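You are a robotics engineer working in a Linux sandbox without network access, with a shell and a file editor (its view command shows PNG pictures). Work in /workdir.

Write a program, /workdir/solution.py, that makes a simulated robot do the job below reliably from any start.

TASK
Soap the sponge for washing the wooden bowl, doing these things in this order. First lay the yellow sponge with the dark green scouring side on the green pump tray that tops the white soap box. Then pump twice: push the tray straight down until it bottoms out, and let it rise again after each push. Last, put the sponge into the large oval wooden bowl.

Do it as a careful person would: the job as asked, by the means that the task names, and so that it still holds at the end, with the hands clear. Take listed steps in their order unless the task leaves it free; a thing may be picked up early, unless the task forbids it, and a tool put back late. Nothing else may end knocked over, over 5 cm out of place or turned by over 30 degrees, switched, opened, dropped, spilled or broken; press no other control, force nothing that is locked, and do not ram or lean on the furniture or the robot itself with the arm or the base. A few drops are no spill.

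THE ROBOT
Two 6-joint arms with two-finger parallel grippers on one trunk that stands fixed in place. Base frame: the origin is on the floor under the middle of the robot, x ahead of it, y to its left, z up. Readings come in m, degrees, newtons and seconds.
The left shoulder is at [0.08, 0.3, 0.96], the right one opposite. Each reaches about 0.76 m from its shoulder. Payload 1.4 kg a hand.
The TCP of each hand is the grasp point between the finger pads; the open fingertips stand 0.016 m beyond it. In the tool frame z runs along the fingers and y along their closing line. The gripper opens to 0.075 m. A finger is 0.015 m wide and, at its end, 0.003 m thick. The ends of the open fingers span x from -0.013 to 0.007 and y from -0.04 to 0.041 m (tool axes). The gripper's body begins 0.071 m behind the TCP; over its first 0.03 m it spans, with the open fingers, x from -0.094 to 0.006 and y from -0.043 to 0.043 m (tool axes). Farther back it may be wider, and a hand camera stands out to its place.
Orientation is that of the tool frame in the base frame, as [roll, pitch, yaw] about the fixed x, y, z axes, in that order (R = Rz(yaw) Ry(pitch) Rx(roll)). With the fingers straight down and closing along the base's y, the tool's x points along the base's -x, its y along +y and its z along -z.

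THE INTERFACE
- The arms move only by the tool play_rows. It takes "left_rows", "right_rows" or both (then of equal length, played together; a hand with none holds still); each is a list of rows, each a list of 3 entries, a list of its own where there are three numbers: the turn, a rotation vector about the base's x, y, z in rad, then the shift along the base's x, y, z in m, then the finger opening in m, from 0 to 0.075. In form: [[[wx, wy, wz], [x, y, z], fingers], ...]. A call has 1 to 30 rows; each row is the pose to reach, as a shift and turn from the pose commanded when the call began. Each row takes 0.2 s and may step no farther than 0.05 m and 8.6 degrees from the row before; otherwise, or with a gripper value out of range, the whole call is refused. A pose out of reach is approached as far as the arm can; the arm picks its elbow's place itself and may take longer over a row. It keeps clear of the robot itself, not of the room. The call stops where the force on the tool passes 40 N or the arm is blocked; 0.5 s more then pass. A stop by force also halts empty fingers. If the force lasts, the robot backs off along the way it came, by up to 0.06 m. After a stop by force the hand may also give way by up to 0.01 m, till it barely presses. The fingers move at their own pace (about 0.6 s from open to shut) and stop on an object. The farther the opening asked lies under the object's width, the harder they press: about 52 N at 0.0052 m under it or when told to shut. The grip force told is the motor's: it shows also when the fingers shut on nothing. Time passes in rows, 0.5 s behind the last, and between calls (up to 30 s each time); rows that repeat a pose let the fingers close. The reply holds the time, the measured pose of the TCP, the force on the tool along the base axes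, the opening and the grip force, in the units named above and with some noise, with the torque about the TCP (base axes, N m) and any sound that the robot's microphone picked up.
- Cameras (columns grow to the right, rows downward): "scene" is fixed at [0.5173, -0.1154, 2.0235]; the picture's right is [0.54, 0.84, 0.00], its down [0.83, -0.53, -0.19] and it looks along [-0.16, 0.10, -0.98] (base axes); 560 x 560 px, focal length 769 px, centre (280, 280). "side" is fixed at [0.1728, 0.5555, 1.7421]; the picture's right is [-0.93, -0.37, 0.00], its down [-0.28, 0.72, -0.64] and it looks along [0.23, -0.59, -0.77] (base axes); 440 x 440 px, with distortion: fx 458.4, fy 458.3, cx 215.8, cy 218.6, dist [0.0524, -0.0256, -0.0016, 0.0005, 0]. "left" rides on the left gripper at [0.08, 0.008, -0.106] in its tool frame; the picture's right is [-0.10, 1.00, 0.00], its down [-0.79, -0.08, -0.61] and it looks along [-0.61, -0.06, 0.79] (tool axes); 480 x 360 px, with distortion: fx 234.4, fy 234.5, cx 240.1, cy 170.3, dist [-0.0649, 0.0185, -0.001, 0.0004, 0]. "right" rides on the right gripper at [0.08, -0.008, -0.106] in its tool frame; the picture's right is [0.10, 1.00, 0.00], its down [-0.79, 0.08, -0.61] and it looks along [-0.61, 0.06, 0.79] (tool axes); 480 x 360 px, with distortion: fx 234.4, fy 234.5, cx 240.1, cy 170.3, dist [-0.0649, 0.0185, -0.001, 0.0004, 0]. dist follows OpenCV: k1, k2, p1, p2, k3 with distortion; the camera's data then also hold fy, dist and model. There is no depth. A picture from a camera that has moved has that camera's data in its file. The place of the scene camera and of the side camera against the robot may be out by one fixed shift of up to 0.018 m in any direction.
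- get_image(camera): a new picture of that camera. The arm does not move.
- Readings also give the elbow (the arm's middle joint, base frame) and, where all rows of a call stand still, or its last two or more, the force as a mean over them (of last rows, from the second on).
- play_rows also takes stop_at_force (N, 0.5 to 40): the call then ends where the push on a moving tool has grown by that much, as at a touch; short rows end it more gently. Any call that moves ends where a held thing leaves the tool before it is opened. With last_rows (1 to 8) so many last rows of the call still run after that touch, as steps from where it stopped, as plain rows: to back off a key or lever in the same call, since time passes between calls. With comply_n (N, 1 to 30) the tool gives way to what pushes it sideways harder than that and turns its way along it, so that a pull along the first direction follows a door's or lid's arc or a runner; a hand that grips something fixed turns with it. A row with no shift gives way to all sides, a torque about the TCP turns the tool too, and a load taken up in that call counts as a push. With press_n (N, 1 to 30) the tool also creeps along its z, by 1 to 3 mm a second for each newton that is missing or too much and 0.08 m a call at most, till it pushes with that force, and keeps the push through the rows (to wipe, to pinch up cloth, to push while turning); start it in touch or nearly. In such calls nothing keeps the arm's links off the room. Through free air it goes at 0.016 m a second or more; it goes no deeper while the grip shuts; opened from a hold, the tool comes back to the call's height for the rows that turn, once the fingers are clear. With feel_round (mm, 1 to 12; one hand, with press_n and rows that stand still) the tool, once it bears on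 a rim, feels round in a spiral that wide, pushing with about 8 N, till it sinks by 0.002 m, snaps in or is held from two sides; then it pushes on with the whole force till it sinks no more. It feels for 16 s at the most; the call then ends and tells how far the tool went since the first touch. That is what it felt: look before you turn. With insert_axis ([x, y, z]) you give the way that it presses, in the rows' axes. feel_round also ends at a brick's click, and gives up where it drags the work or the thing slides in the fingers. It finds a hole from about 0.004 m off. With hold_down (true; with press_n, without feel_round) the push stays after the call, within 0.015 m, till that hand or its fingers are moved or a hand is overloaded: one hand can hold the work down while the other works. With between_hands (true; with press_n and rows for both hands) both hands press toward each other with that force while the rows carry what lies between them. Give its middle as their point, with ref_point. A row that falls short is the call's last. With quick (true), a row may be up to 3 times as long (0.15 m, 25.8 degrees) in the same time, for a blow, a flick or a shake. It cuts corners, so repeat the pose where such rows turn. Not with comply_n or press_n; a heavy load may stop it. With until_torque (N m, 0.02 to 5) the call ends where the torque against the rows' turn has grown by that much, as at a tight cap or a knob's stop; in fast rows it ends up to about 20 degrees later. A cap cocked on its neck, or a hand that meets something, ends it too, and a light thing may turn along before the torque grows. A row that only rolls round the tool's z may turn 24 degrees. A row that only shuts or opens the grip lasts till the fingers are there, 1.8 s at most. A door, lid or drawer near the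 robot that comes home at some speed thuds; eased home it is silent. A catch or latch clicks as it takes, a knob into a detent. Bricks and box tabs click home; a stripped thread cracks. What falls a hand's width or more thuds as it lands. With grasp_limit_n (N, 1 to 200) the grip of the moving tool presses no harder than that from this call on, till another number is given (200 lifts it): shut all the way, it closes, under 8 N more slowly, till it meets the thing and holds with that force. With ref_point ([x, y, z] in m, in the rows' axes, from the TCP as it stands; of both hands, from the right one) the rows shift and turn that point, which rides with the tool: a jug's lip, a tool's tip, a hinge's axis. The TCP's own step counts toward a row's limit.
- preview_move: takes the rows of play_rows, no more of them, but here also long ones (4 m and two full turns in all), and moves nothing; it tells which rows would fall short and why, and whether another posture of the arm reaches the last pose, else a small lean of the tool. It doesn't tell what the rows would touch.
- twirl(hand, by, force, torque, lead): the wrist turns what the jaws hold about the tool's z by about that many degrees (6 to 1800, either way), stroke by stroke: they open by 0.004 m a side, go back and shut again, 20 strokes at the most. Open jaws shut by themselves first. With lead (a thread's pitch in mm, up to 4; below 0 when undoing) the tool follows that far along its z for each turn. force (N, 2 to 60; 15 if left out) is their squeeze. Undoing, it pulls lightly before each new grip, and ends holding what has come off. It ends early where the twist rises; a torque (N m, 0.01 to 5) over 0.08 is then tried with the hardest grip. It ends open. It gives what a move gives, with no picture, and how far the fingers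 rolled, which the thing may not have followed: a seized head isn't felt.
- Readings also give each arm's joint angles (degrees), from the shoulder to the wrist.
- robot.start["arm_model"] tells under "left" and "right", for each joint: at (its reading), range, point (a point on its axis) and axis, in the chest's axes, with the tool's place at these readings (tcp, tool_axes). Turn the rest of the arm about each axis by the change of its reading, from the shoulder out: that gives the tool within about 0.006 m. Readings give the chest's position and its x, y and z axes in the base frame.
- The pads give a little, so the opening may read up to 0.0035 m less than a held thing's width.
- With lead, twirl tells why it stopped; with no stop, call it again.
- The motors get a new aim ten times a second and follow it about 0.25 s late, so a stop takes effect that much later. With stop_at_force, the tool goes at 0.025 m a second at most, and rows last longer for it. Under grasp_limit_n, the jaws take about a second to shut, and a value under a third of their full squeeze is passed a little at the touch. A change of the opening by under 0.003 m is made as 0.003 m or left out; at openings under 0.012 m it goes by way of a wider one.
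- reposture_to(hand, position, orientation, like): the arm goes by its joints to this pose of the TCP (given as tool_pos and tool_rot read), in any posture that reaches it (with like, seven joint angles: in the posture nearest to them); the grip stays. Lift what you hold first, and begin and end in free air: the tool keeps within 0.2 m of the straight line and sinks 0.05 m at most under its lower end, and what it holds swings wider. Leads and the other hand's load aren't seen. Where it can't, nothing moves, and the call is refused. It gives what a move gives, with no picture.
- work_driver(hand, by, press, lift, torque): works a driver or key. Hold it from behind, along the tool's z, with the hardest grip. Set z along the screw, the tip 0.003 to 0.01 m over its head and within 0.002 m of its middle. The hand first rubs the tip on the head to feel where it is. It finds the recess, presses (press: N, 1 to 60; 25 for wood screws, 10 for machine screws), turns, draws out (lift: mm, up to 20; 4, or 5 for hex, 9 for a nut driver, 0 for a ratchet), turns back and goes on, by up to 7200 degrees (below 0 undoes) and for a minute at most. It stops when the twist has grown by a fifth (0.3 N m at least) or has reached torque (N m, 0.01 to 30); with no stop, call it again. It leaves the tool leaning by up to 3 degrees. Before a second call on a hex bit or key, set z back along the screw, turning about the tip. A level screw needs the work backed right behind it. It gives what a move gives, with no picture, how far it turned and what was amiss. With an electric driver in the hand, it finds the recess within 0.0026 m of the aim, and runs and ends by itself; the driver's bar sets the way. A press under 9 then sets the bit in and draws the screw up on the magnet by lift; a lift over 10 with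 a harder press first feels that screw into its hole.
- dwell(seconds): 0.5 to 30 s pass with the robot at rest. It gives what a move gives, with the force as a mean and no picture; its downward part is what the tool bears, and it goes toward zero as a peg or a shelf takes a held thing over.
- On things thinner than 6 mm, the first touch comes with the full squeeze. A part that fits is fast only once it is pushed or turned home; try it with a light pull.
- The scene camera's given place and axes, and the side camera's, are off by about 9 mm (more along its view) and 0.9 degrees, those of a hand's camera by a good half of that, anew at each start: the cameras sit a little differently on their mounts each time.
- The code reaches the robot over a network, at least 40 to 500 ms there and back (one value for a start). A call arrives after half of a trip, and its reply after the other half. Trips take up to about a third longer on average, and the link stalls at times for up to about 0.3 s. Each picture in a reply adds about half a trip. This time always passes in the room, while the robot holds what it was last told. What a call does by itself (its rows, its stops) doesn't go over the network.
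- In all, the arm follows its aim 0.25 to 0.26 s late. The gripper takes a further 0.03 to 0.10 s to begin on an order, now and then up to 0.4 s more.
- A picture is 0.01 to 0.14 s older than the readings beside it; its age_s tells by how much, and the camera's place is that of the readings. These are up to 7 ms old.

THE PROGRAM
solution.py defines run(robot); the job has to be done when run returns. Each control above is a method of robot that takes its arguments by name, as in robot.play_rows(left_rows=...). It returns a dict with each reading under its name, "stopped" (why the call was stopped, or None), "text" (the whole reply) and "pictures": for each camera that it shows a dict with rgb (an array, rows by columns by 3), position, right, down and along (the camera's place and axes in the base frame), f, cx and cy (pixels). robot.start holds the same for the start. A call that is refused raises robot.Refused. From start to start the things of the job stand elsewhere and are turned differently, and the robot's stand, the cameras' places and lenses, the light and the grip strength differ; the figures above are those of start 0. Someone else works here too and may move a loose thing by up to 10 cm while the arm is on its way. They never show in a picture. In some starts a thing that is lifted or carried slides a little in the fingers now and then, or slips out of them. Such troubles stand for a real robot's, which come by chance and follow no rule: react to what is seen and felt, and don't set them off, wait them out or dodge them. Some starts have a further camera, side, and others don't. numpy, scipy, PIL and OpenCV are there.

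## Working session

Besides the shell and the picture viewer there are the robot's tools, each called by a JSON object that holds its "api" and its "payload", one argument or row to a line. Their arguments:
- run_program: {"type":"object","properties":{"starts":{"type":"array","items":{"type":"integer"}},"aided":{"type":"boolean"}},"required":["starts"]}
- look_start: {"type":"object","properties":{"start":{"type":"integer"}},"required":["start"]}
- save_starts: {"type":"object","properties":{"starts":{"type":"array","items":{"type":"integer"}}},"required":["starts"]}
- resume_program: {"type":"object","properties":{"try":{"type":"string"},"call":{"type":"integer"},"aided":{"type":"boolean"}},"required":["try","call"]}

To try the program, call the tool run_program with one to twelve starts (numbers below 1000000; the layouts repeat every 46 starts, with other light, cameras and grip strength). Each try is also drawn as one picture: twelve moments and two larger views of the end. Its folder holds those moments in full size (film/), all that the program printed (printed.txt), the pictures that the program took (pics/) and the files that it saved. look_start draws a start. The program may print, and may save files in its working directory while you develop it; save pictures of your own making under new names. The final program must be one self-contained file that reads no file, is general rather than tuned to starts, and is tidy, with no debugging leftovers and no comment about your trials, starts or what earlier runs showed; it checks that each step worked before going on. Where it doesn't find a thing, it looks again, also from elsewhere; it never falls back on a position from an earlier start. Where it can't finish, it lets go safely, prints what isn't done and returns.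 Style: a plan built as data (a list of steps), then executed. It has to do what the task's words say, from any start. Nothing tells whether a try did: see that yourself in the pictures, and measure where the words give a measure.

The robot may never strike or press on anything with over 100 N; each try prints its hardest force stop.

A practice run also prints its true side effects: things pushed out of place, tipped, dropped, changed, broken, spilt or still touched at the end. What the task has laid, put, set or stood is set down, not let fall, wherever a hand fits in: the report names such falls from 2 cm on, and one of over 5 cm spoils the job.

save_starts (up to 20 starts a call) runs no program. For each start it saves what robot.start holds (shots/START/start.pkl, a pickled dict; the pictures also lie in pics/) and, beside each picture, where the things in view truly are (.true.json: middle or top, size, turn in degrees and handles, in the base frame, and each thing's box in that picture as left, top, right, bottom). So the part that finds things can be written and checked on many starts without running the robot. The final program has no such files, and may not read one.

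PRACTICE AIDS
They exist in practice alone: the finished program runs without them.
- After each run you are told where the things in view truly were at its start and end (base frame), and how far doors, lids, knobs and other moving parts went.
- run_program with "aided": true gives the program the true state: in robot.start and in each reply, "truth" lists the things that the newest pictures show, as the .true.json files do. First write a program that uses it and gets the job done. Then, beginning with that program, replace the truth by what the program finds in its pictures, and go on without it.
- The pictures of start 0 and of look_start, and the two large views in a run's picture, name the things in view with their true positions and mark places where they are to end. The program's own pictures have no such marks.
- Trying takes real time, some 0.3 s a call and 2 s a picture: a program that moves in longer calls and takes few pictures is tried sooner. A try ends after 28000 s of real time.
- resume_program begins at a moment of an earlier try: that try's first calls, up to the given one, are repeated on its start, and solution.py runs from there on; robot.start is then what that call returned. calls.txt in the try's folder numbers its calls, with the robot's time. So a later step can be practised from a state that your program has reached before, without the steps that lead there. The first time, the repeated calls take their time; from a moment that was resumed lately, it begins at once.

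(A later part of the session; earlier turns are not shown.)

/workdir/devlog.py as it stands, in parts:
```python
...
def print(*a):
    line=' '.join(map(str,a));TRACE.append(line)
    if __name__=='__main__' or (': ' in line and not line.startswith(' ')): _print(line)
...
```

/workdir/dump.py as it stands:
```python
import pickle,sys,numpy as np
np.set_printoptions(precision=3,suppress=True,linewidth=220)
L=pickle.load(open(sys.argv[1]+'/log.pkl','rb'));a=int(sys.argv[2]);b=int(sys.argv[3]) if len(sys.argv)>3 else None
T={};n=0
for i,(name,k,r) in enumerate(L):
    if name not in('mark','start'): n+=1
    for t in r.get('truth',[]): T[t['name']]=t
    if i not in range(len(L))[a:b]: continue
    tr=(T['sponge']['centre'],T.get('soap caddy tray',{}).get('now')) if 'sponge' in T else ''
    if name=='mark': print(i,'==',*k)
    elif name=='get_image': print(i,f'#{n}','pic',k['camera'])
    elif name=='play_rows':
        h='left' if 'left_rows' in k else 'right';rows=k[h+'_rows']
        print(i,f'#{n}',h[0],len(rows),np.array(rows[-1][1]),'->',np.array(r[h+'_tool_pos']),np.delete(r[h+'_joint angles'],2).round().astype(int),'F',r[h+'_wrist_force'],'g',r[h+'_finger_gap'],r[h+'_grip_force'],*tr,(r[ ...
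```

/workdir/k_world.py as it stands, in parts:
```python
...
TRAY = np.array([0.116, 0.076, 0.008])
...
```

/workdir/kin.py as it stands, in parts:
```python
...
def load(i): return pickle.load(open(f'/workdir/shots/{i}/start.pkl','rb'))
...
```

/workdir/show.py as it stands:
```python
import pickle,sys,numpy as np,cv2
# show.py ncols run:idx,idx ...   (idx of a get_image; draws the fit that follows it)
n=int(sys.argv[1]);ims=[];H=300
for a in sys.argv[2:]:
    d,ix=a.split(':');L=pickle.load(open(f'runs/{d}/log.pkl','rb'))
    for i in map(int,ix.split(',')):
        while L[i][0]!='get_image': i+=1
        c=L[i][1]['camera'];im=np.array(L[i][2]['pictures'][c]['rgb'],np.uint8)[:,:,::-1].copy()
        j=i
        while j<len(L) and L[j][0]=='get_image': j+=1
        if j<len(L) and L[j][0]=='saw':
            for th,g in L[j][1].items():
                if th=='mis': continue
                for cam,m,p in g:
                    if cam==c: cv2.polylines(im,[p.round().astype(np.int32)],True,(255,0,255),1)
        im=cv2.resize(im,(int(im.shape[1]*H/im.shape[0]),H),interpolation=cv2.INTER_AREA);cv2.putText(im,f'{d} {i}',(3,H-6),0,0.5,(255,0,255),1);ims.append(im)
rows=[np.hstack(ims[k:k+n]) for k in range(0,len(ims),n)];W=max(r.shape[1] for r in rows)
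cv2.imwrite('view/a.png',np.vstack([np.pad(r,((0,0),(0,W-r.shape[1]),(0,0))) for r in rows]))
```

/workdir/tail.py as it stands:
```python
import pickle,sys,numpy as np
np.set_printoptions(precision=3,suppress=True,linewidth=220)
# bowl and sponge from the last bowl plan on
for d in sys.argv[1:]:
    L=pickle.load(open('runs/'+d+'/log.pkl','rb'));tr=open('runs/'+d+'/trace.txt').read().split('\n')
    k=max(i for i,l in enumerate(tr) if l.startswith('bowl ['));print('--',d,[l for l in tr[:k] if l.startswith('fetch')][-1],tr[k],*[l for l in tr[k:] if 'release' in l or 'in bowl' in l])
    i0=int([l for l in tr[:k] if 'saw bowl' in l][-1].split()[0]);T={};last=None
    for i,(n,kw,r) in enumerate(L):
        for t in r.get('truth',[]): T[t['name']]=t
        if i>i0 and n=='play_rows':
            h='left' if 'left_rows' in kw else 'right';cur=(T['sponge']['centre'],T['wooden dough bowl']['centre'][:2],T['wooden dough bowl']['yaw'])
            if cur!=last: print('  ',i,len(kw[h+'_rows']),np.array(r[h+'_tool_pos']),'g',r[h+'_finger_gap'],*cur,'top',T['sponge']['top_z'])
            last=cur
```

```bash
cd /workdir && export OMP_NUM_THREADS=1 && sed -n '/put the sponge into/,$p' runs/015_start20/trace.txt | head -30 | cut -c1-220; grep -n "==" runs/015_start20/trace.txt; python dump.py runs/015_start20 82 112 | cut -c1-220
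```

```text
== 77 #61 put the sponge into the bowl
fetch right 3.4 60.0 0.013 relay left 8.3
  82 saw sponge 1.00 d[-15   6   3] -1° mis z24 [ 6 -1  0] S
  off [ 3. 14. 15.] 2.0
  86 saw sponge 0.98 d[-18   4   2] -13° mis z23 [5 1 0] S
  off [3. 5. 1.] 12.0
put the sponge into the bowl: the right arm was stopped: stopped in row 3 (right hand): the force on the tool passed its limit at 40 N (the readings are from after the stop); the commanded pose is now the measured one
  102 saw box 0.26 d[ 14 -17   0] -0° bowl 0.78/0.82/0.75/0.57 d[18 -8 -3] 0° sponge 0.41/0.25 d[ 21 -13 -45] 0° S
fetch left inf 61.0 0.026 relay left inf
sweep inf left [ 0.053  0.029 -0.   ] 10.000000000000012
put the sponge into the bowl: the sponge lies out of reach
  111 saw box 0.26 d[ 14 -16   0] -0° bowl 0.78/0.81/0.75/0.63 d[17 -9 -3] 0° sponge 0.42/0.24 d[ 21 -11 -45] 0° S
fetch left inf 61.0 0.026 relay left inf
sweep inf left [ 0.053  0.029 -0.   ] 10.000000000000085
put the sponge into the bowl: the sponge lies out of reach
  120 saw box 0.26 d[ 19 -17   0] -1° bowl 0.78/0.81/0.75/0.64 d[ 17 -10  -4] -0° sponge 0.42/0.25 d[ 27 -12 -44] -1° S
fetch left inf 61.0 0.026 relay left inf
sweep inf left [ 0.053  0.028 -0.   ] 9.999999999999867
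put the sponge into the bowl: the sponge lies out of reach
  129 saw box 0.26 d[ 21 -17   0] -1° bowl 0.78/0.80/0.76/0.66 d[ 17 -10  -4] -0° sponge 0.43/0.24 d[ 29 -12 -43] -1° S
fetch left inf 61.0 0.026 relay left inf
sweep inf left [ 0.053  0.028 -0.   ] 10.000000000000085
put the sponge into the bowl: the sponge lies out of reach
  138 saw box 0.26 d[ 21 -16   0] -1° bowl 0.78/0.81/0.75/0.66 d[ 16 -10  -4] -0° sponge 0.43/0.23 d[ 29 -12 -43] -1° S
fetch left inf 61.0 0.026 relay left inf
sweep inf left [ 0.053  0.028 -0.   ] 10.000000000000197
put the sponge into the bowl: the sponge lies out of reach
  147 saw box 0.26 d[ 21 -16   0] -1° bowl 0.78/0.80/0.75/0.67 d[ 16 -10  -4] -0° sponge 0.41/0.26 d[ 29 -11 -43] -1° S
fetch left inf 61.0 0.026 relay left inf
sweep inf left [ 0.053  0.028 -0.   ] 10.000000000000085
1:== 1 #0 find the sponge, the soap box and the bowl
3:== 14 #11 lay the sponge on the tray
22:== 50 #40 pump the first time
27:== 63 #50 pump the second time
33:== 77 #61 put the sponge into the bowl
82 #77 pic right
84 #79 r 3 [ 0.     0.015 -0.015] -> [0.512 0.174 1.035] [ 52  52  36  32 119  29] F [-9.1, -11.2, -4.8] g 0.075 0.1 [0.552, 0.179, 0.973] -0.0 
85 #80 r 1 [-0.004  0.002 -0.002] -> [0.508 0.176 1.031] [ 52  53  35  34 118  30] F [5.2, 7.6, 3.2] g 0.075 0.0 [0.553, 0.179, 0.973] -0.0 
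86 #81 pic right
88 #83 r 4 [-0.003  0.005  0.001] -> [0.507 0.18  1.049] [ 53  59  20  42 122  34] F [-3.4, -7.3, -0.3] g 0.075 0.0 [0.552, 0.179, 0.971] 0.0031 
89 #84 r 4 [-0.002  0.    -0.017] -> [0.499 0.18  1.001] [ 54  62  23  44 122  35] F [-16.1, -23.4, -11.0] g 0.075 0.1 [0.543, 0.188, 0.982] 0.0069 
90 #85 r 7 [0.007 0.    0.031] -> [0.499 0.179 1.001] [ 54  61  24  43 123  35] F [-21.7, -29.8, -14.4] g 0.075 0.0 [0.543, 0.188, 0.982] 0.0067 
91 #86 r 7 [0.007 0.001 0.031] -> [0.498 0.184 0.995] [ 54  62  23  43 123  36] F [4.2, 6.7, 1.8] g 0.075 0.0 [0.545, 0.202, 0.992] -0.0 stopped in row 3 (right hand): the force on the tool passed its limit 
92 #87 r 2 [0.   0.   0.04] -> [0.492 0.179 0.988] [ 54  62  24  45 123  36] F [-6.3, -7.4, -3.6] g 0.075 0.0 [0.536, 0.212, 0.989] 0.0009 stopped in row 2 (right hand): the force on the tool passed its limit 
93 #88 r 25 [-0.252 -0.39   0.216] -> [ 0.254 -0.195  1.207] [ 23 -17  68  87  83   1] F [0.1, -0.1, 3.6] g 0.075 0.1 [0.536, 0.212, 0.989] -0.0 
94 #89 r 5 [-0.014 -0.016 -0.004] -> [ 0.253 -0.197  1.202] [ 23 -18  69  87  83   1] F [-0.3, 1.6, 2.4] g 0.075 0.0 [0.536, 0.212, 0.989] -0.0 
95 #90 r 4 [-0.013 -0.014  0.001] -> [ 0.252 -0.198  1.201] [ 23 -18  70  88  84   1] F [1.6, 1.2, 3.1] g 0.075 0.0 [0.536, 0.212, 0.989] -0.0 
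96 #91 l 18 [ 0.057 -0.089  0.129] -> [0.252 0.2   1.198] [ 27 -18  70  87  90   2] F [-1.0, 1.0, -3.3] g 0.075 0.0 [0.536, 0.212, 0.989] -0.0 
97 #92 l 4 [-0.012  0.01  -0.008] -> [0.252 0.201 1.198] [ 27 -18  70  87  90   3] F [0.7, -1.3, 2.1] g 0.075 0.0 [0.536, 0.212, 0.989] -0.0 
98 #93 l 4 [-0.012  0.009 -0.007] -> [0.25  0.202 1.195] [ 27 -19  71  88  90   2] F [0.7, -0.5, 2.7] g 0.075 0.0 [0.536, 0.212, 0.989] -0.0 
99 #94 pic scene
100 #95 pic side
101 #96 pic left
102 #97 pic right
104 #99 r 20 [-0.014 -0.011 -0.01 ] -> [ 0.237 -0.211  1.19 ] [ 25 -23  75  87  88   0] F [-1.0, -0.3, 1.1] g 0.075 0.0 [0.536, 0.212, 0.989] -0.0 
105 #100 l 16 [-0.011  0.009 -0.006] -> [0.245 0.194 1.195] [ 31 -19  71  88  92   3] F [-1.0, 0.2, -2.7] g 0.075 0.0 [0.536, 0.212, 0.989] -0.0 
106 #101 l 4 [-0.006  0.017 -0.006] -> [0.245 0.196 1.194] [ 30 -19  71  88  92   3] F [0.1, -1.2, -1.8] g 0.075 0.1 [0.536, 0.212, 0.989] -0.0 
107 #102 l 4 [-0.006  0.015 -0.005] -> [0.244 0.198 1.192] [ 30 -20  72  88  92   3] F [-0.4, -0.9, 2.2] g 0.075 0.0 [0.536, 0.212, 0.989] -0.0 
108 #103 pic scene
109 #104 pic side
110 #105 pic left
111 #106 pic right
```

```bash
cd /workdir && export OMP_NUM_THREADS=1 && head -33 runs/015_start20/trace.txt | cut -c1-200; python dump.py runs/015_start20 77 83 | cut -c1-220; python show.py 4 015_start20:82,86,99,100,101,102,76,20
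```

```text
== 1 #0 find the sponge, the soap box and the bowl
  12 saw box 0.82/0.79/0.69 d[ 3  3 -1] 0° bowl 0.67/0.77/0.76/0.31 d[8 3 0] 1° sponge 0.92/0.88/0.84 d[4 4 1] 0°
== 14 #11 lay the sponge on the tray
fetch left 5.9 40.0 0.0 relay left 12.9
  17 saw sponge 0.87 d[4 0 0] -1° mis z4 [ 0 -1  0]
  off [11.  1. 27.] 1.0
  23 saw sponge 0.88 d[ 3 -2  0] -1° mis z4 [ 1 -1  0]
  off [2. 0. 1.] 1.0
  27 glance sponge 0.96 [ 0  0 -2]
  lateral 0.1
  30 before g0.0 off [-0.8 -0.1  0.3] [0.401 0.126 0.926]
  31 before g6.2 off [-0.6  0.   0.8] [0.402 0.126 0.926]
  33 gripped l g8.9 32mm true-believed [-3  1 -5] top 20 at [0.4   0.126 0.932]
  35 lifted l g9.5 32mm true-believed [-2  2 -5] top 20 at [0.401 0.125 0.959]
seat 4 5.5
  37 vantage l g8.8 32mm true-believed [ 1 -1 -6] top 19 at [0.479 0.175 1.057]
  38 saw box 0.55 d[-1  1 -1] -0° mis z9 [1 0 0]
seat 4 5.5
  43 glance box 0.91 [-2  0 -5]
  45 release l g9.2 32mm true-believed [ 1  0 -1] top 20 at [0.557 0.178 0.977]
  48 saw sponge 0.75 d[-3 -2  0] 0° mis z8 [1 0 0]
== 50 #40 pump the first time
  52 saw sponge 0.64 d[ 0 -2  0] 1° mis z11 [1 3 0]
  push left tilt 30: 25.3 mm 6.9 N 0.008
  push left tilt 30: 28.8 mm 8.2 N 0.008
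  61 saw sponge 0.96 d[-2 -2  0] -1° mis z10 [1 1 0] S
== 63 #50 pump the second time
  65 saw sponge 0.91 d[-1  1  0] -1° mis z9 [-1  1  0] S
  push left tilt 30: 20.9 mm 2.1 N 0.008
  push left tilt 30: 24.4 mm 2.4 N 0.008
  push left tilt 30: 26.6 mm 2.1 N 0.008
  75 saw sponge 0.95 d[-1 -2  0] -0° mis z11 [0 2 0] S
== 77 #61 put the sponge into the bowl
77 == put the sponge into the bowl
78 #73 l 21 [-0.349  0.126  0.014] -> [0.187 0.299 1.071] [ -1 -38 108  86  89   0] F [1.3, -2.4, 1.8] g 0.0 43.0 [0.552, 0.179, 0.973] -0.0 
79 #74 l 2 [-0.002  0.001 -0.008] -> [0.183 0.3   1.062] [  0 -38 110  86  90   0] F [-0.3, 3.8, -0.9] g 0.0 43.1 [0.552, 0.179, 0.973] -0.0 
80 #75 r 30 [ 0.306  0.448 -0.015] -> [0.489 0.146 1.051] [ 52  44  45  35 119  28] F [-7.3, -9.9, -3.6] g 0.075 0.1 [0.552, 0.179, 0.973] -0.0 
81 #76 r 4 [ 0.021  0.013 -0.005] -> [0.508 0.161 1.048] [ 52  49  40  32 120  28] F [-2.1, -3.1, -0.8] g 0.075 0.0 [0.552, 0.179, 0.973] -0.0 
82 #77 pic right
```

View /workdir/view/a.png

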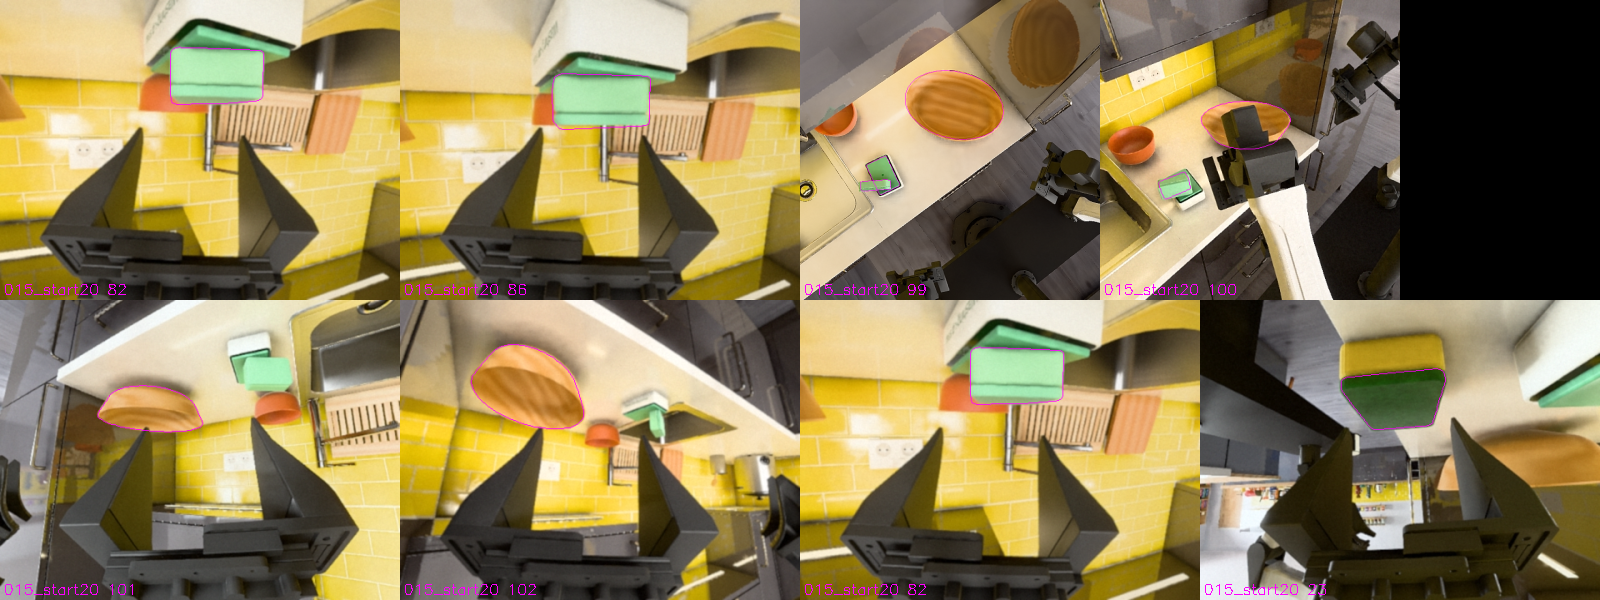

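```bash
cd /workdir && export OMP_NUM_THREADS=1 && sed -n 1,22p runs/015_start19/trace.txt | cut -c1-200; echo; sed -n '1,/pump the first/p' runs/015_start28/trace.txt | grep -v "before\|lateral\| off \|gripped\|lifted" | cut -c1-200
```

```text
== 1 #0 find the sponge, the soap box and the bowl
  13 saw box 0.83/0.86/0.79/0.71 d[ 0  0 -2] -0° bowl 0.86/0.81/0.68/0.64 d[0 9 0] 1° sponge 0.92/0.94/0.89/0.67 d[2 3 1] 0°
== 15 #12 lay the sponge on the tray
fetch left 8.8 32.0 0.0 relay right 10.6
  18 saw sponge 0.78 d[ 4 11  0] -0° mis z6 [1 1 0]
  off [ 2.  3. 19.] 2.0
  23 saw sponge 0.88 d[3 9 0] -0° mis z5 [1 1 0]
  off [2. 0. 1.] 0.0
  27 glance sponge 0.95 [ 0 -1 -2]
  lateral 0.9
  30 before g0.0 off [-1.6  0.   2.3] [ 0.419 -0.018  0.926]
  31 before g3.9 off [-1.7 -0.   2.9] [ 0.42  -0.019  0.927]
  33 before g3.7 off [-1.6 -0.7 15.7] [ 0.424 -0.02   0.935]
  34 gripped l g2.0 21mm true-believed [  8 -15  -7] top 24 at [ 0.431 -0.024  0.933]
lay the sponge on the tray: the sponge slipped out of the hand
  44 saw box 0.83/0.87/0.78/0.71 d[-1  1 -2] 0° bowl 0.86/0.77/0.68/0.62 d[-1 10  0] 1° sponge 0.95/0.91/0.85/0.68 d[1 4 1] -0°
fetch left 7.2 32.0 0.0 relay right 9.2
  48 saw sponge 0.80 d[ 3 11  0] -0° mis z6 [1 1 0]
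  off [ 3.  6. 21.] 1.0
  53 saw sponge 0.89 d[2 9 0] -0° mis z6 [1 1 0]
  off [2. 0. 2.] 0.0
  57 glance sponge 0.94 [ 0 -1 -2]

== 1 #0 find the sponge, the soap box and the bowl
  11 saw box 0.84/0.80/0.71/0.59 d[0 1 0] -1° bowl 0.79/0.71/0.69/0.59 d[0 4 1] 1° sponge 0.94/0.92/0.77/0.72 d[0 2 1] -0°
== 13 #10 lay the sponge on the tray
fetch left inf 61.0 0.026 relay right 13.6
  18 saw sponge 0.83 d[2 8 1] 3° mis z11 [ 2 -2  0]
  24 saw sponge 0.76 d[-3 12  1] 3° mis z12 [ 2 -4  0]
  29 glance sponge 0.86 [1 2 2]
  43 release r g16.8 34mm true-believed [  4 -13   6] top 19 at [ 0.423 -0.264  0.937]
  46 saw sponge 0.91 d[ 0 16  0] 3° mis z9 [ 0 -1  0]
fetch right 2.1 40.0 -0.013 relay right 9.1
  50 saw sponge 0.86 d[-4 15  0] 3° mis z10 [ 1 -2  0]
  53 saw sponge 0.88 d[-4 13  0] 2° mis z11 [ 2 -2  0]
  56 glance sponge 0.98 [ 1  0 -1]
seat 1 2.3
  70 vantage r g7.7 33mm true-believed [  5 -11 -22] top 23 at [0.511 0.058 1.001]
  71 saw box 0.27 d[ 0 12  3] 5° mis z28 [-1 -2  0]
seat 0 inf
  79 release r g8.1 33mm true-believed [ 11 -20   3] top 21 at [ 0.43  -0.031  0.932]
  82 saw sponge 0.89 d[-9 20  1] 2° mis z18 [ 2 -2  0]
lay the sponge on the tray: the tray cannot be reached with this grasp
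  92 saw box 0.83/0.81/0.71/0.63 d[4 1 0] -1° bowl 0.79/0.70/0.70/0.59 d[4 3 1] 1° sponge 0.93/0.91/0.83/0.82 d[4 2 1] -1°
fetch right 2.1 40.0 -0.013 relay right 9.1
  96 saw sponge 0.70 d[-10  17   2] 2° mis z17 [ 2 -2  0]
  101 saw sponge 0.87 d[-11  19   2] 2° mis z19 [ 2 -2  0]
  104 glance sponge 0.98 [ 2 -1  0]
seat 1 2.7
  114 vantage r g7.6 33mm true-believed [  7 -12 -11] top 22 at [0.506 0.033 1.027]
  115 saw box 0.43 d[-3 13  3] 4° mis z29 [ 0 -3  0]
seat 0 inf
  121 release r g7.7 33mm true-believed [ 11 -19   7] top 19 at [ 0.432 -0.029  0.939]
  124 saw sponge 0.88 d[-9 19  1] 2° mis z18 [ 2 -2  0]
lay the sponge on the tray: the tray cannot be reached with this grasp
  135 saw box 0.83/0.78/0.72/0.60 d[5 0 0] -1° bowl 0.59/0.80/0.70/0.69 d[5 3 1] 1° sponge 0.92/0.91/0.83/0.82 d[5 1 1] -0°
fetch right 2.2 40.0 -0.013 relay right 9.2
  139 saw sponge 0.71 d[-9 16  2] 2° mis z17 [ 2 -2  0]
  143 saw sponge 0.87 d[-10  18   2] 2° mis z18 [ 2 -2  0]
  147 glance sponge 0.98 [ 2 -1  0]
seat 1 2.9
  157 vantage r g8.1 32mm true-believed [  7 -12 -14] top 22 at [0.514 0.048 1.016]
  158 saw box 0.41 d[-2 14  2] 4° mis z25 [ 3 -4  0]
seat 1 2.8
  166 glance box 0.84 [4 2 3]
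  168 release r g8.3 32mm true-believed [  7 -15  -7] top 21 at [0.508 0.104 0.975]
  171 saw sponge 0.84 d[ 6 21  7] 1° mis z40 [ 4 -4  0] S
== 173 #147 pump the first time
```

```bash
cd /workdir && export OMP_NUM_THREADS=1 && python dump.py runs/015_start28 155 186 | cut -c1-200; sed -n '/pump the first/,$p' runs/015_start28/trace.txt | cut -c1-160 | head -24; python show.py 4 015_start28:71,115,158,166,171,101,29 015_start19:27,34,57
```

```text
155 #153 pic right
156 #154 r 27 [0.09  0.065 0.073] -> [0.498 0.051 1.055] [ 39  38  45  52  87 -15] F [3.7, 2.8, 1.5] g 0.0317 8.1 [0.514, 0.048, 1.016] -0.0 
157 #155 pic right
158 #156 pic right
160 #158 r 4 [-0.012  0.046 -0.017] -> [0.486 0.097 1.051] [ 42  44  37  52  83 -16] F [-10.2, -9.7, -6.5] g 0.0317 8.6 [0.501, 0.094, 1.012] -0.0 
161 #159 r 3 [-0.     0.    -0.013] -> [0.485 0.097 1.041] [ 42  45  37  53  84 -18] F [-5.1, -5.1, -2.8] g 0.0317 8.7 [0.499, 0.093, 1.001] -0.0 
162 #160 r 4 [ 0.007  0.011 -0.028] -> [0.492 0.107 1.017] [ 43  47  39  49  84 -18] F [-0.6, -0.8, 1.3] g 0.0317 8.3 [0.506, 0.102, 0.978] 0.0004 
163 #161 r 1 [ 0.001  0.001 -0.004] -> [0.494 0.109 1.008] [ 43  47  41  47  84 -17] F [4.0, 3.3, 4.5] g 0.0317 7.7 [0.508, 0.104, 0.97] 0.0068 
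164 #162 r 1 [-0.001 -0.001  0.004] -> [0.494 0.108 1.009] [ 43  47  41  47  84 -17] F [-7.4, -6.9, -2.6] g 0.0317 8.1 [0.508, 0.104, 0.971] 0.0059 
165 #163 r 1 [-0.001 -0.001  0.004] -> [0.493 0.108 1.014] [ 43  47  40  48  84 -17] F [6.7, 5.6, 4.2] g 0.0317 8.3 [0.508, 0.104, 0.975] 0.0026 
166 #164 pic right
168 #166 pic right
169 #167 r 5 [0. 0. 0.] -> [0.493 0.108 1.011] [ 43  47  40  48  84 -17] F [3.6, 3.1, 1.4] g 0.075 0.1 [0.506, 0.104, 0.975] -0.0 
170 #168 r 7 [-0.011 -0.019  0.056] -> [0.478 0.09  1.063] [ 43  51  18  66  84 -17] F [-3.7, -3.5, -1.8] g 0.075 0.1 [0.506, 0.104, 0.975] -0.0 
171 #169 pic right
173 == pump the first time
174 #171 r 30 [-0.288 -0.386 -0.001] -> [ 0.192 -0.295  1.067] [  1 -38 110  83  88  -1] F [0.4, 2.8, -1.9] g 0.075 0.1 [0.506, 0.104, 0.975] -0.0 
175 #172 r 2 [-0.004 -0.004  0.   ] -> [ 0.188 -0.299  1.066] [  0 -38 110  85  90   0] F [0.4, -1.7, -2.6] g 0.075 0.1 [0.506, 0.104, 0.975] -0.0 
176 #173 l 19 [ 0.304 -0.168 -0.017] -> [0.488 0.134 1.047] [19 28 56 67 88 14] F [-7.5, 2.9, -4.7] g 0.0 36.3 [0.506, 0.104, 0.975] -0.0 
177 #174 pic left
179 #176 l 5 [ 0.008 -0.027 -0.025] -> [0.497 0.107 1.026] [23 30 57 63 91 16] F [4.0, -0.3, 3.5] g 0.0 36.5 [0.506, 0.104, 0.975] -0.0 
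180 #177 l 1 [-0.001 -0.    -0.004] -> [0.496 0.106 1.017] [23 30 59 62 92 16] F [6.0, -1.9, 3.6] g 0.0 37.5 [0.506, 0.104, 0.975] -0.0 
181 #178 l 2 [0.    0.001 0.005] -> [0.496 0.107 1.019] [23 30 59 62 91 16] F [5.1, -3.3, 1.7] g 0.0 36.9 [0.506, 0.104, 0.975] -0.0 
182 #179 l 1 [-0.001 -0.     0.004] -> [0.496 0.107 1.019] [23 30 59 62 91 16] F [0.3, -0.2, -1.3] g 0.0 36.7 [0.506, 0.104, 0.975] -0.0 
183 #180 l 3 [0. 0. 0.] -> [0.496 0.107 1.019] [23 30 59 62 91 16] F [0.5, 0.2, -1.6] g 0.0 36.8 [0.506, 0.104, 0.975] -0.0 
184 #181 l 9 [-0.     0.    -0.041] -> [0.498 0.105 0.99 ] [23 27 71 51 91 16] F [3.4, -1.8, 3.9] g 0.0 36.7 [0.507, 0.104, 0.967] 0.008 
185 #182 l 6 [-0.003  0.002 -0.012] -> [0.498 0.105 0.988] [23 27 72 50 91 16] F [-1.8, 0.4, 2.8] g 0.0 36.4 [0.507, 0.104, 0.967] 0.008 
== 173 #147 pump the first time
  177 saw sponge 1.00 d[-3  0 -2] 0° mis z7 [1 1 0] S
  push left tilt 30: 20.5 mm 5.5 N 0.008
  push left tilt 30: 22.6 mm 4.4 N 0.008
  push left tilt 30: 23.9 mm 6.9 N 0.008
  push left tilt 30: 27.7 mm 9.7 N 0.008
  191 saw sponge 0.99 d[-2 -1 -2] 0° mis z6 [0 1 0] S
== 193 #164 pump the second time
  195 saw sponge 1.00 d[-1  0 -2] 1° mis z7 [0 1 0] S
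  push left tilt 30: 21.0 mm 7.1 N 0.008
  push left tilt 30: 24.4 mm 6.7 N 0.008
  push left tilt 30: 25.8 mm 9.5 N 0.008
  push left tilt 30: 30.1 mm 9.6 N 0.008
  207 saw sponge 0.81 d[-2  1 -2] 0° mis z7 [-1  0  0] S
== 209 #177 put the sponge into the bowl
fetch right 1.9 40.0 -0.013 relay right 9.4
  213 saw sponge 1.00 d[-4 15  1] 3° mis z26 [ 3 -4  0] S
  off [22. 11. 41.] 3.0
  217 saw sponge 0.98 d[-6 15  1] 3° mis z26 [ 3 -4  0] S
  off [2. 2. 0.] 1.0
  220 glance sponge 0.83 [-1  0  3]
  lateral 0.7
  224 before g0.1 off [ 0.4  0.1 -2.5] [0.485 0.11  0.975]
  225 before g6.2 off [-1.6 -0.2 -0.9] [0.486 0.112 0.974]
```

View /workdir/view/a.png

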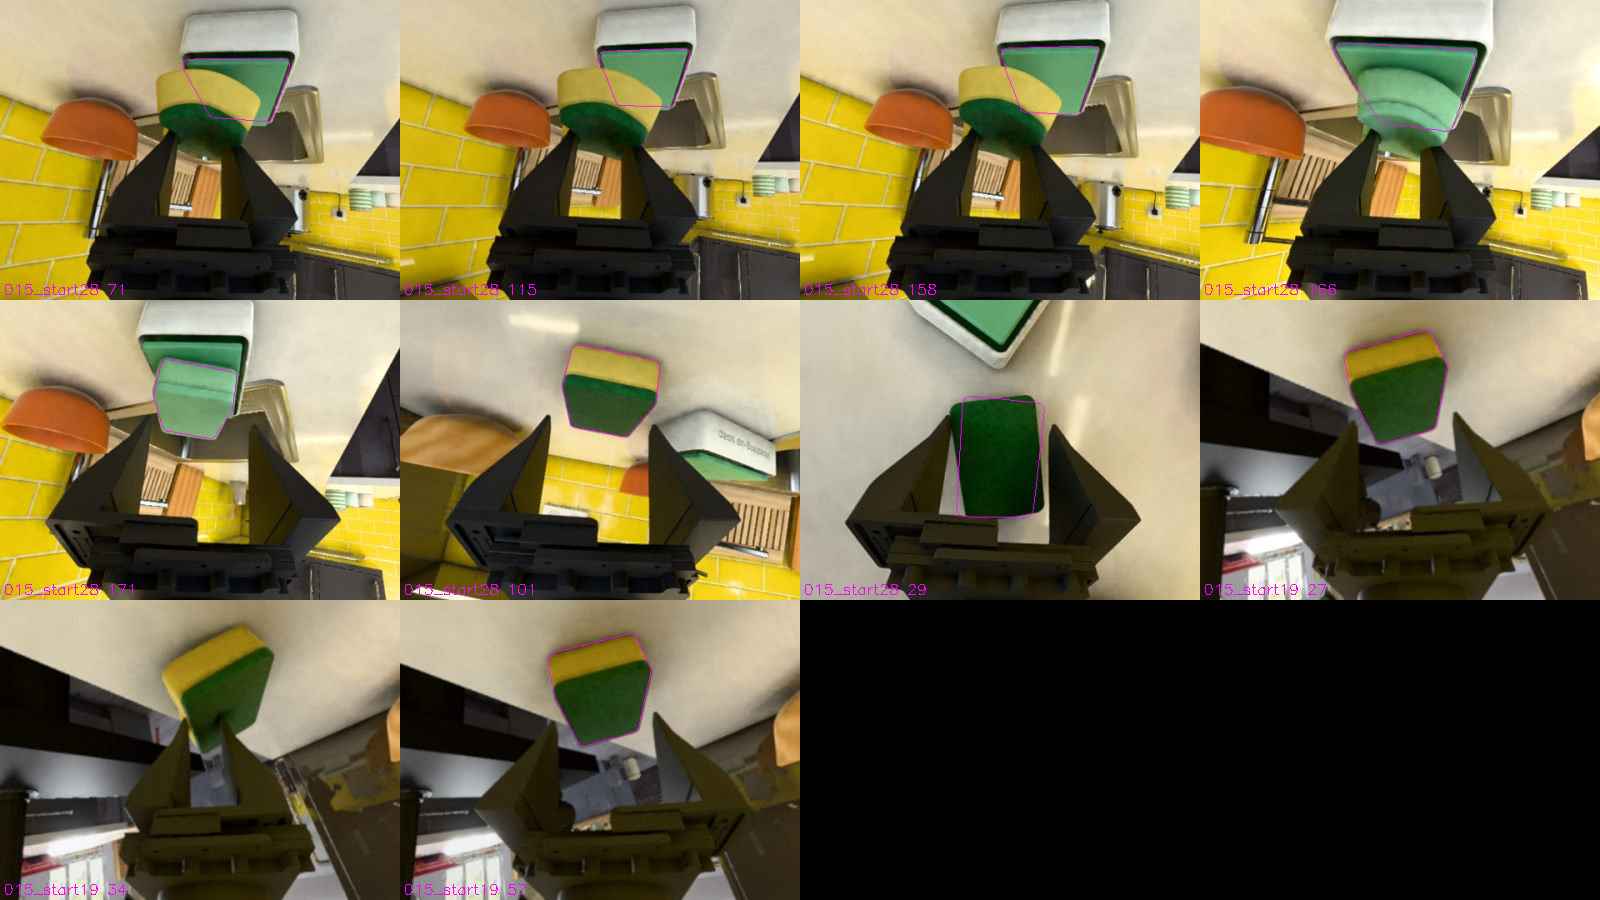

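```bash
cd /workdir && export OMP_NUM_THREADS=1 && cat > lay.py <<'E'
import pickle,glob,sys,re,numpy as np
for d in sorted(sum([glob.glob('runs/'+a+'_*') for a in sys.argv[1:]],[])):
    tr=open(d+'/trace.txt').read().split('\n');L=pickle.load(open(d+'/log.pkl','rb'))
    o=d[5:]
    for k,l in enumerate(tr):
        if ' release ' in l and 'true-believed' in l:
            i=int(l.split()[0]);z=float(l.split('at [')[1].rstrip(']').split()[2]);tb=l.split('true-believed')[1].split(']')[0].replace('[','').split()
            if 'glance box' in tr[k-1] or 'seat' in tr[k-1]:
                zs=[(t['centre'][2],[u['now'] for u in r['truth'] if u['name']=='soap caddy tray']) for n,kw,r in L[i-9:i] if n=='play_rows' for t in r.get('truth',[]) if t['name']=='sponge']
                o+=' | TRAY z%+.0f tb%s %s %s'%(1000*(z-0.974),tb[2],[round(1000*(a-0.974-(b[0] if b else 0))) for a,b in zs[-5:]],tr[k-1].split('[')[-1])
            elif z<0.945 and not any('bowl' in x for x in tr[k-2:k]): o+=' | top z%+.0f'%(1000*(z-0.926))
    print(o)
E
python lay.py 013 014 015
```

```text
013_start1 | TRAY z+7 tb4 [43, 37, 14, 7] -2  2 -4]
013_start12 | TRAY z+8 tb3 [24, 30, 15, 8] -3  3 -2] | top z+3
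013_start22 | TRAY z+6 tb-2 [43, 28, 6] -5  3 -1]
013_start27 | TRAY z+21 tb17 [51, 35, 19, 21]  0  3 -2]
013_start36 | TRAY z+5 tb-1 [38, 26, 14, 6] -6  0 -2] | top z+2
013_start4 | TRAY z+12 tb4 [41, 18, 6, 7, 12]  0  0 -4]
013_start5 | TRAY z+4 tb-3 [30, 8, 8, 4] -4  2 -4] | top z+2
013_start6 | TRAY z+8 tb4 [78, 36, 14, 8]  3 -6 -4] | top z+4
013_start7 | TRAY z+4 tb-2 [21, 36, 9, 4] -1  1 -1]
013_start8 | TRAY z+3 tb-2 [36, 42, 29, 3]  3  3 -2]
014_start10 | TRAY z+6 tb-1 [51, 47, 30, 6] -1  0 -2] | top z+3
014_start11 | TRAY z+4 tb-1 [37, 9, 4, 0, 3]  3 -1 -2] | top z+3
014_start13 | TRAY z+12 tb1 [30, 13, 0, 3, 12]  2 -4 -4] | top z+2
014_start14 | TRAY z+9 tb1 [39, 35, 11, 9]  2  3 -3]
014_start15 | TRAY z+3 tb-2 [16, 29, 14, 8, 3] seat 16 6.4
014_start16 | top z+2 | TRAY z+5 tb0 [52, 35, 12, 5] -3 -2 -3] | top z+3
014_start17 | TRAY z+1 tb-3 [34, 31, 7, -1] -1  2 -4]
014_start27 | TRAY z+10 tb3 [72, 45, 34, 10]  1  4 -5] | top z+3
014_start7 | TRAY z+3 tb-3 [22, 35, 8, 3] -1  0 -2] | top z+2
014_start9 | TRAY z+0 tb-7 [45, 24, 2, -4] 2 3 0]
015_start19 | TRAY z+5 tb-2 [15, 28, 8, 5]  1 -4 -2]
015_start20 | TRAY z+3 tb-1 [83, 34, 11, 3] -2  0 -5]
015_start21 | TRAY z+2 tb-4 [18, 29, 4, 1] -2  1 -1]
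015_start23 | TRAY z+9 tb2 [40, 41, 35, 9] seat 8 15.3 | top z+4
015_start24 | TRAY z+6 tb0 [39, 30, 9, 6] -2  2 -5] | top z+4
015_start25 | TRAY z+3 tb-1 [37, 27, -4, 3]  1 -2 -4]
015_start26 | top z+7 | TRAY z+6 tb-1 [16, 36, 11, 6]  2 -1 -3] | top z+3
015_start28 | top z+11 | TRAY z-42 tb3 [-9, -34, -41, -42, -42] seat 0 inf | TRAY z-35 tb7 [53, -8, -28, -37, -35] seat 0 inf | TRAY z+1 tb-7 [27, 4, -11, -9, -2] 4 2 3]
015_start29 | TRAY z+1 tb-7 [47, 15, 28, 0] -2  3 -1] | top z+1
015_start30 | TRAY z+5 tb-2 [35, 28, 5] -1 -1 -4]
```

```bash
cd /workdir && export OMP_NUM_THREADS=1 && cat replay.py; sed -n '1,/pump the first/p' runs/015_start23/trace.txt | grep -v "before\|lateral\| off \|gripped\|lifted" | cut -c1-160; grep -h "bowl \[\|left \[" runs/015_*/trace.txt | cut -c1-150; python tail.py 015_start21 015_start26 015_start29 015_start30 015_start23| grep -v "^--" | cut -c1-130
```

```text
import sys,time,pickle
exec(open('solution.py').read())
class FR:
    def __init__(s,st): s.start=st;s.Refused=Exception;s.pics={}
    def get_image(s,camera): return {'pictures':{camera:s.pics[camera]}}
def replay(d,want):
    """yields (i, job, camera) at each get_image, with the room set to the truth"""
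    L=pickle.load(open('runs/'+d+'/log.pkl','rb'));fr=FR(L[0][2]);lg=Logged(fr);job=Job(lg);lg.saw=lambda *a:None
    job.room.front=0.4;job.room.left=0.2
    for i,(n,k,r) in enumerate(L):
        lg.note(r)
        if n=='play_rows': job.eyes.link.state=r
        if n=='get_image':
            fr.pics[k['camera']]=r['pictures'][k['camera']];lg.log=lg.log[:1]
            for t in('sponge','box','bowl'): setattr(job.room,t,lg.true(t))
            if want(i,L): yield i,job,k['camera'],L
            elif k['camera'] in HANDS and job.arms[k['camera']]['finger_gap']>0.073: job.eyes.view(k['camera'])
== 1 #0 find the sponge, the soap box and the bowl
  9 saw box 0.85/0.73/0.48/0.42 d[ 6  2 -2] -0° bowl 0.74/0.64/0.60/0.58 d[ 5  4 -1] -1° sponge 0.93/0.90/0.54/0.52 d[7 2 0] 0°
== 11 #8 lay the sponge on the tray
fetch left 22.0 51.0 0.0 relay right 31.5
  14 saw sponge 0.81 d[ 5  8 -1] -2° mis z1 [1 2 0]
  20 saw sponge 0.85 d[ 6  9 -2] -2° mis z-0 [1 2 0]
  24 glance sponge 0.96 [-1  0 -3]
seat 8 15.4
  34 vantage l g7.1 32mm true-believed [-1 -7 -1] top 20 at [0.619 0.123 1.022]
  35 saw box 0.61 d[ 1  7 -4] -1° mis z1 [1 0 0]
seat 8 15.3
  41 glance box 0.62 [-2 -6 -6]
seat 8 15.3
  45 vantage l g7.1 32mm true-believed [ 1 -4  0] top 20 at [0.62  0.135 1.015]
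  46 saw box 0.54 d[-2  6 -4] -1° mis z2 [1 0 0]
seat 8 15.3
  50 release l g6.9 32mm true-believed [ 1 -5  2] top 20 at [0.625 0.084 0.983]
  53 saw sponge 0.77 d[ 4  7 -3] -2° mis z-2 [1 3 0]
== 55 #44 pump the first time
bowl [2.6] drop 5 [ 3. 50. 41. 49.  6. 23.] [ 0.663 -0.262  0.954] [ 0.334 -0.003  0.943]
  left [-0.032 -0.003  0.062] 0.032 0.1
sweep inf left [ 0.053  0.029 -0.   ] 10.000000000000012
sweep inf left [ 0.053  0.029 -0.   ] 10.000000000000085
sweep inf left [ 0.053  0.028 -0.   ] 9.999999999999867
sweep inf left [ 0.053  0.028 -0.   ] 10.000000000000085
sweep inf left [ 0.053  0.028 -0.   ] 10.000000000000197
sweep inf left [ 0.053  0.028 -0.   ] 10.000000000000085
sweep inf left [ 0.053  0.028 -0.   ] 10.000000000000123
bowl [8.3] drop 17 [ -2.  53.  44.  20. -10.  -6.] [ 0.745 -0.304  0.971] [-0.998 -0.029 -0.056]
  left [-0.036 -0.006  0.06 ] 0.0323 0.0
bowl [7.4] drop 17 [ 8. 53. 42. 33.  1.  6.] [ 0.69  -0.212  0.957] [0.433 0.018 0.901]
  left [-0.033 -0.004  0.062] 0.0324 0.0
bowl [0.3] drop 6 [ 7. 47. 50. 46.  1.  3.] [ 0.634 -0.229  0.947] [ 0.292 -0.004  0.957]
bowl [0.2] drop 6 [ 7. 48. 48. 47. -0.  4.] [ 0.635 -0.229  0.946] [ 0.266 -0.016  0.964]
  left [-0.027 -0.002  0.065] 0.032 0.2
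bowl [0.7] drop 4 [10. 40. 57. 56.  6.  7.] [ 0.567 -0.219  0.953] [-0.536  0.026  0.844]
  left [-0.021 -0.002  0.067] 0.0322 0.1
bowl [9.7] drop 17 [ 4. 59. 34. 25. -1.  2.] [ 0.747 -0.244  0.968] [-0.998  0.002  0.068]
  left [-0.047 -0.003  0.052] 0.032 0.1
bowl [0.6] drop 6 [ -0.  44.  49.  54. -13. -27.] [ 0.621 -0.28   0.954] [-0.218 -0.029  0.975]
  left [-0.023 -0.011  0.065] 0.0325 0.1
bowl [9.7] drop 18 [11. 51. 48. 17. -3. -2.] [ 0.719 -0.16   0.97 ] [ 0.972 -0.01   0.237]
  left [-0.03  -0.007  0.063] 0.032 0.0
bowl [5.2] drop 8 [  6.  57.  36.  41.  12. -14.] [ 0.719 -0.276  0.956] [0.161 0.305 0.939]
  left [-0.032  0.017  0.06 ] 0.0322 0.1
   103 27 [ 0.721 -0.307  1.027] g 0.0325 [0.73, -0.307, 0.997] [0.771, -0.331] -57.0 top 1.046
   104 7 [ 0.737 -0.303  0.998] g 0.0325 [0.745, -0.303, 0.969] [0.771, -0.331] -57.0 top 1.018
   107 1 [ 0.738 -0.303  0.995] g 0.0325 [0.746, -0.303, 0.968] [0.771, -0.331] -57.0 top 1.015
   112 5 [ 0.734 -0.302  0.983] g 0.075 [0.742, -0.302, 0.969] [0.771, -0.331] -57.0 top 1.017
   113 8 [ 0.704 -0.306  1.035] g 0.075 [0.741, -0.302, 0.969] [0.771, -0.331] -57.0 top 1.017
   167 24 [ 0.725 -0.244  1.028] g 0.0318 [0.739, -0.238, 0.999] [0.788, -0.227] -122.0 top 1.048
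   168 2 [ 0.726 -0.245  1.016] g 0.0318 [0.738, -0.238, 0.987] [0.788, -0.227] -122.0 top 1.036
   169 5 [ 0.744 -0.244  0.997] g 0.0318 [0.755, -0.238, 0.97] [0.788, -0.227] -122.0 top 1.019
   170 1 [ 0.745 -0.244  0.998] g 0.0318 [0.756, -0.238, 0.97] [0.788, -0.227] -122.0 top 1.019
   171 1 [ 0.747 -0.242  0.996] g 0.0318 [0.758, -0.237, 0.969] [0.788, -0.227] -122.0 top 1.018
   176 5 [ 0.746 -0.243  0.99 ] g 0.0748 [0.748, -0.238, 0.969] [0.788, -0.227] -122.0 top 1.017
   177 8 [ 0.701 -0.246  1.029] g 0.0748 [0.748, -0.238, 0.969] [0.788, -0.226] -121.0 top 1.017
   131 30 [ 0.706 -0.163  1.031] g 0.0325 [0.711, -0.159, 1.005] [0.772, -0.174] 146.0 top 1.055
   132 7 [ 0.719 -0.162  0.999] g 0.0325 [0.725, -0.158, 0.973] [0.772, -0.174] 146.0 top 1.023
   133 1 [ 0.72  -0.161  0.996] g 0.0325 [0.725, -0.158, 0.97] [0.772, -0.174] 146.0 top 1.02
   138 5 [ 0.72  -0.161  0.996] g 0.0746 [0.712, -0.162, 0.969] [0.772, -0.174] 146.0 top 1.017
   104 28 [ 0.675 -0.27   0.998] g 0.0332 [0.705, -0.268, 0.986] [0.7, -0.209] 87.0 top 1.015
   105 3 [ 0.675 -0.27   0.985] g 0.0332 [0.705, -0.268, 0.974] [0.7, -0.209] 87.0 top 1.002
   106 5 [ 0.685 -0.276  0.965] g 0.0332 [0.713, -0.274, 0.955] [0.7, -0.209] 87.0 top 0.981
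   111 5 [ 0.688 -0.276  0.962] g 0.075 [0.709, -0.272, 0.948] [0.7, -0.209] 87.0 top 0.974
   112 8 [ 0.659 -0.264  1.009] g 0.075 [0.707, -0.27, 0.947] [0.7, -0.209] 87.0 top 0.972
   146 24 [ 0.683 -0.212  1.008] g 0.031 [0.676, -0.209, 0.996] [0.714, -0.199] 82.0 top 1.032
   147 2 [ 0.684 -0.213  0.996] g 0.031 [0.676, -0.21, 0.984] [0.714, -0.199] 82.0 top 1.019
   148 5 [ 0.696 -0.213  0.971] g 0.031 [0.687, -0.209, 0.96] [0.714, -0.199] 82.0 top 0.994
   153 5 [ 0.699 -0.213  0.974] g 0.0749 [0.7, -0.206, 0.938] [0.714, -0.199] 81.0 top 0.954
```

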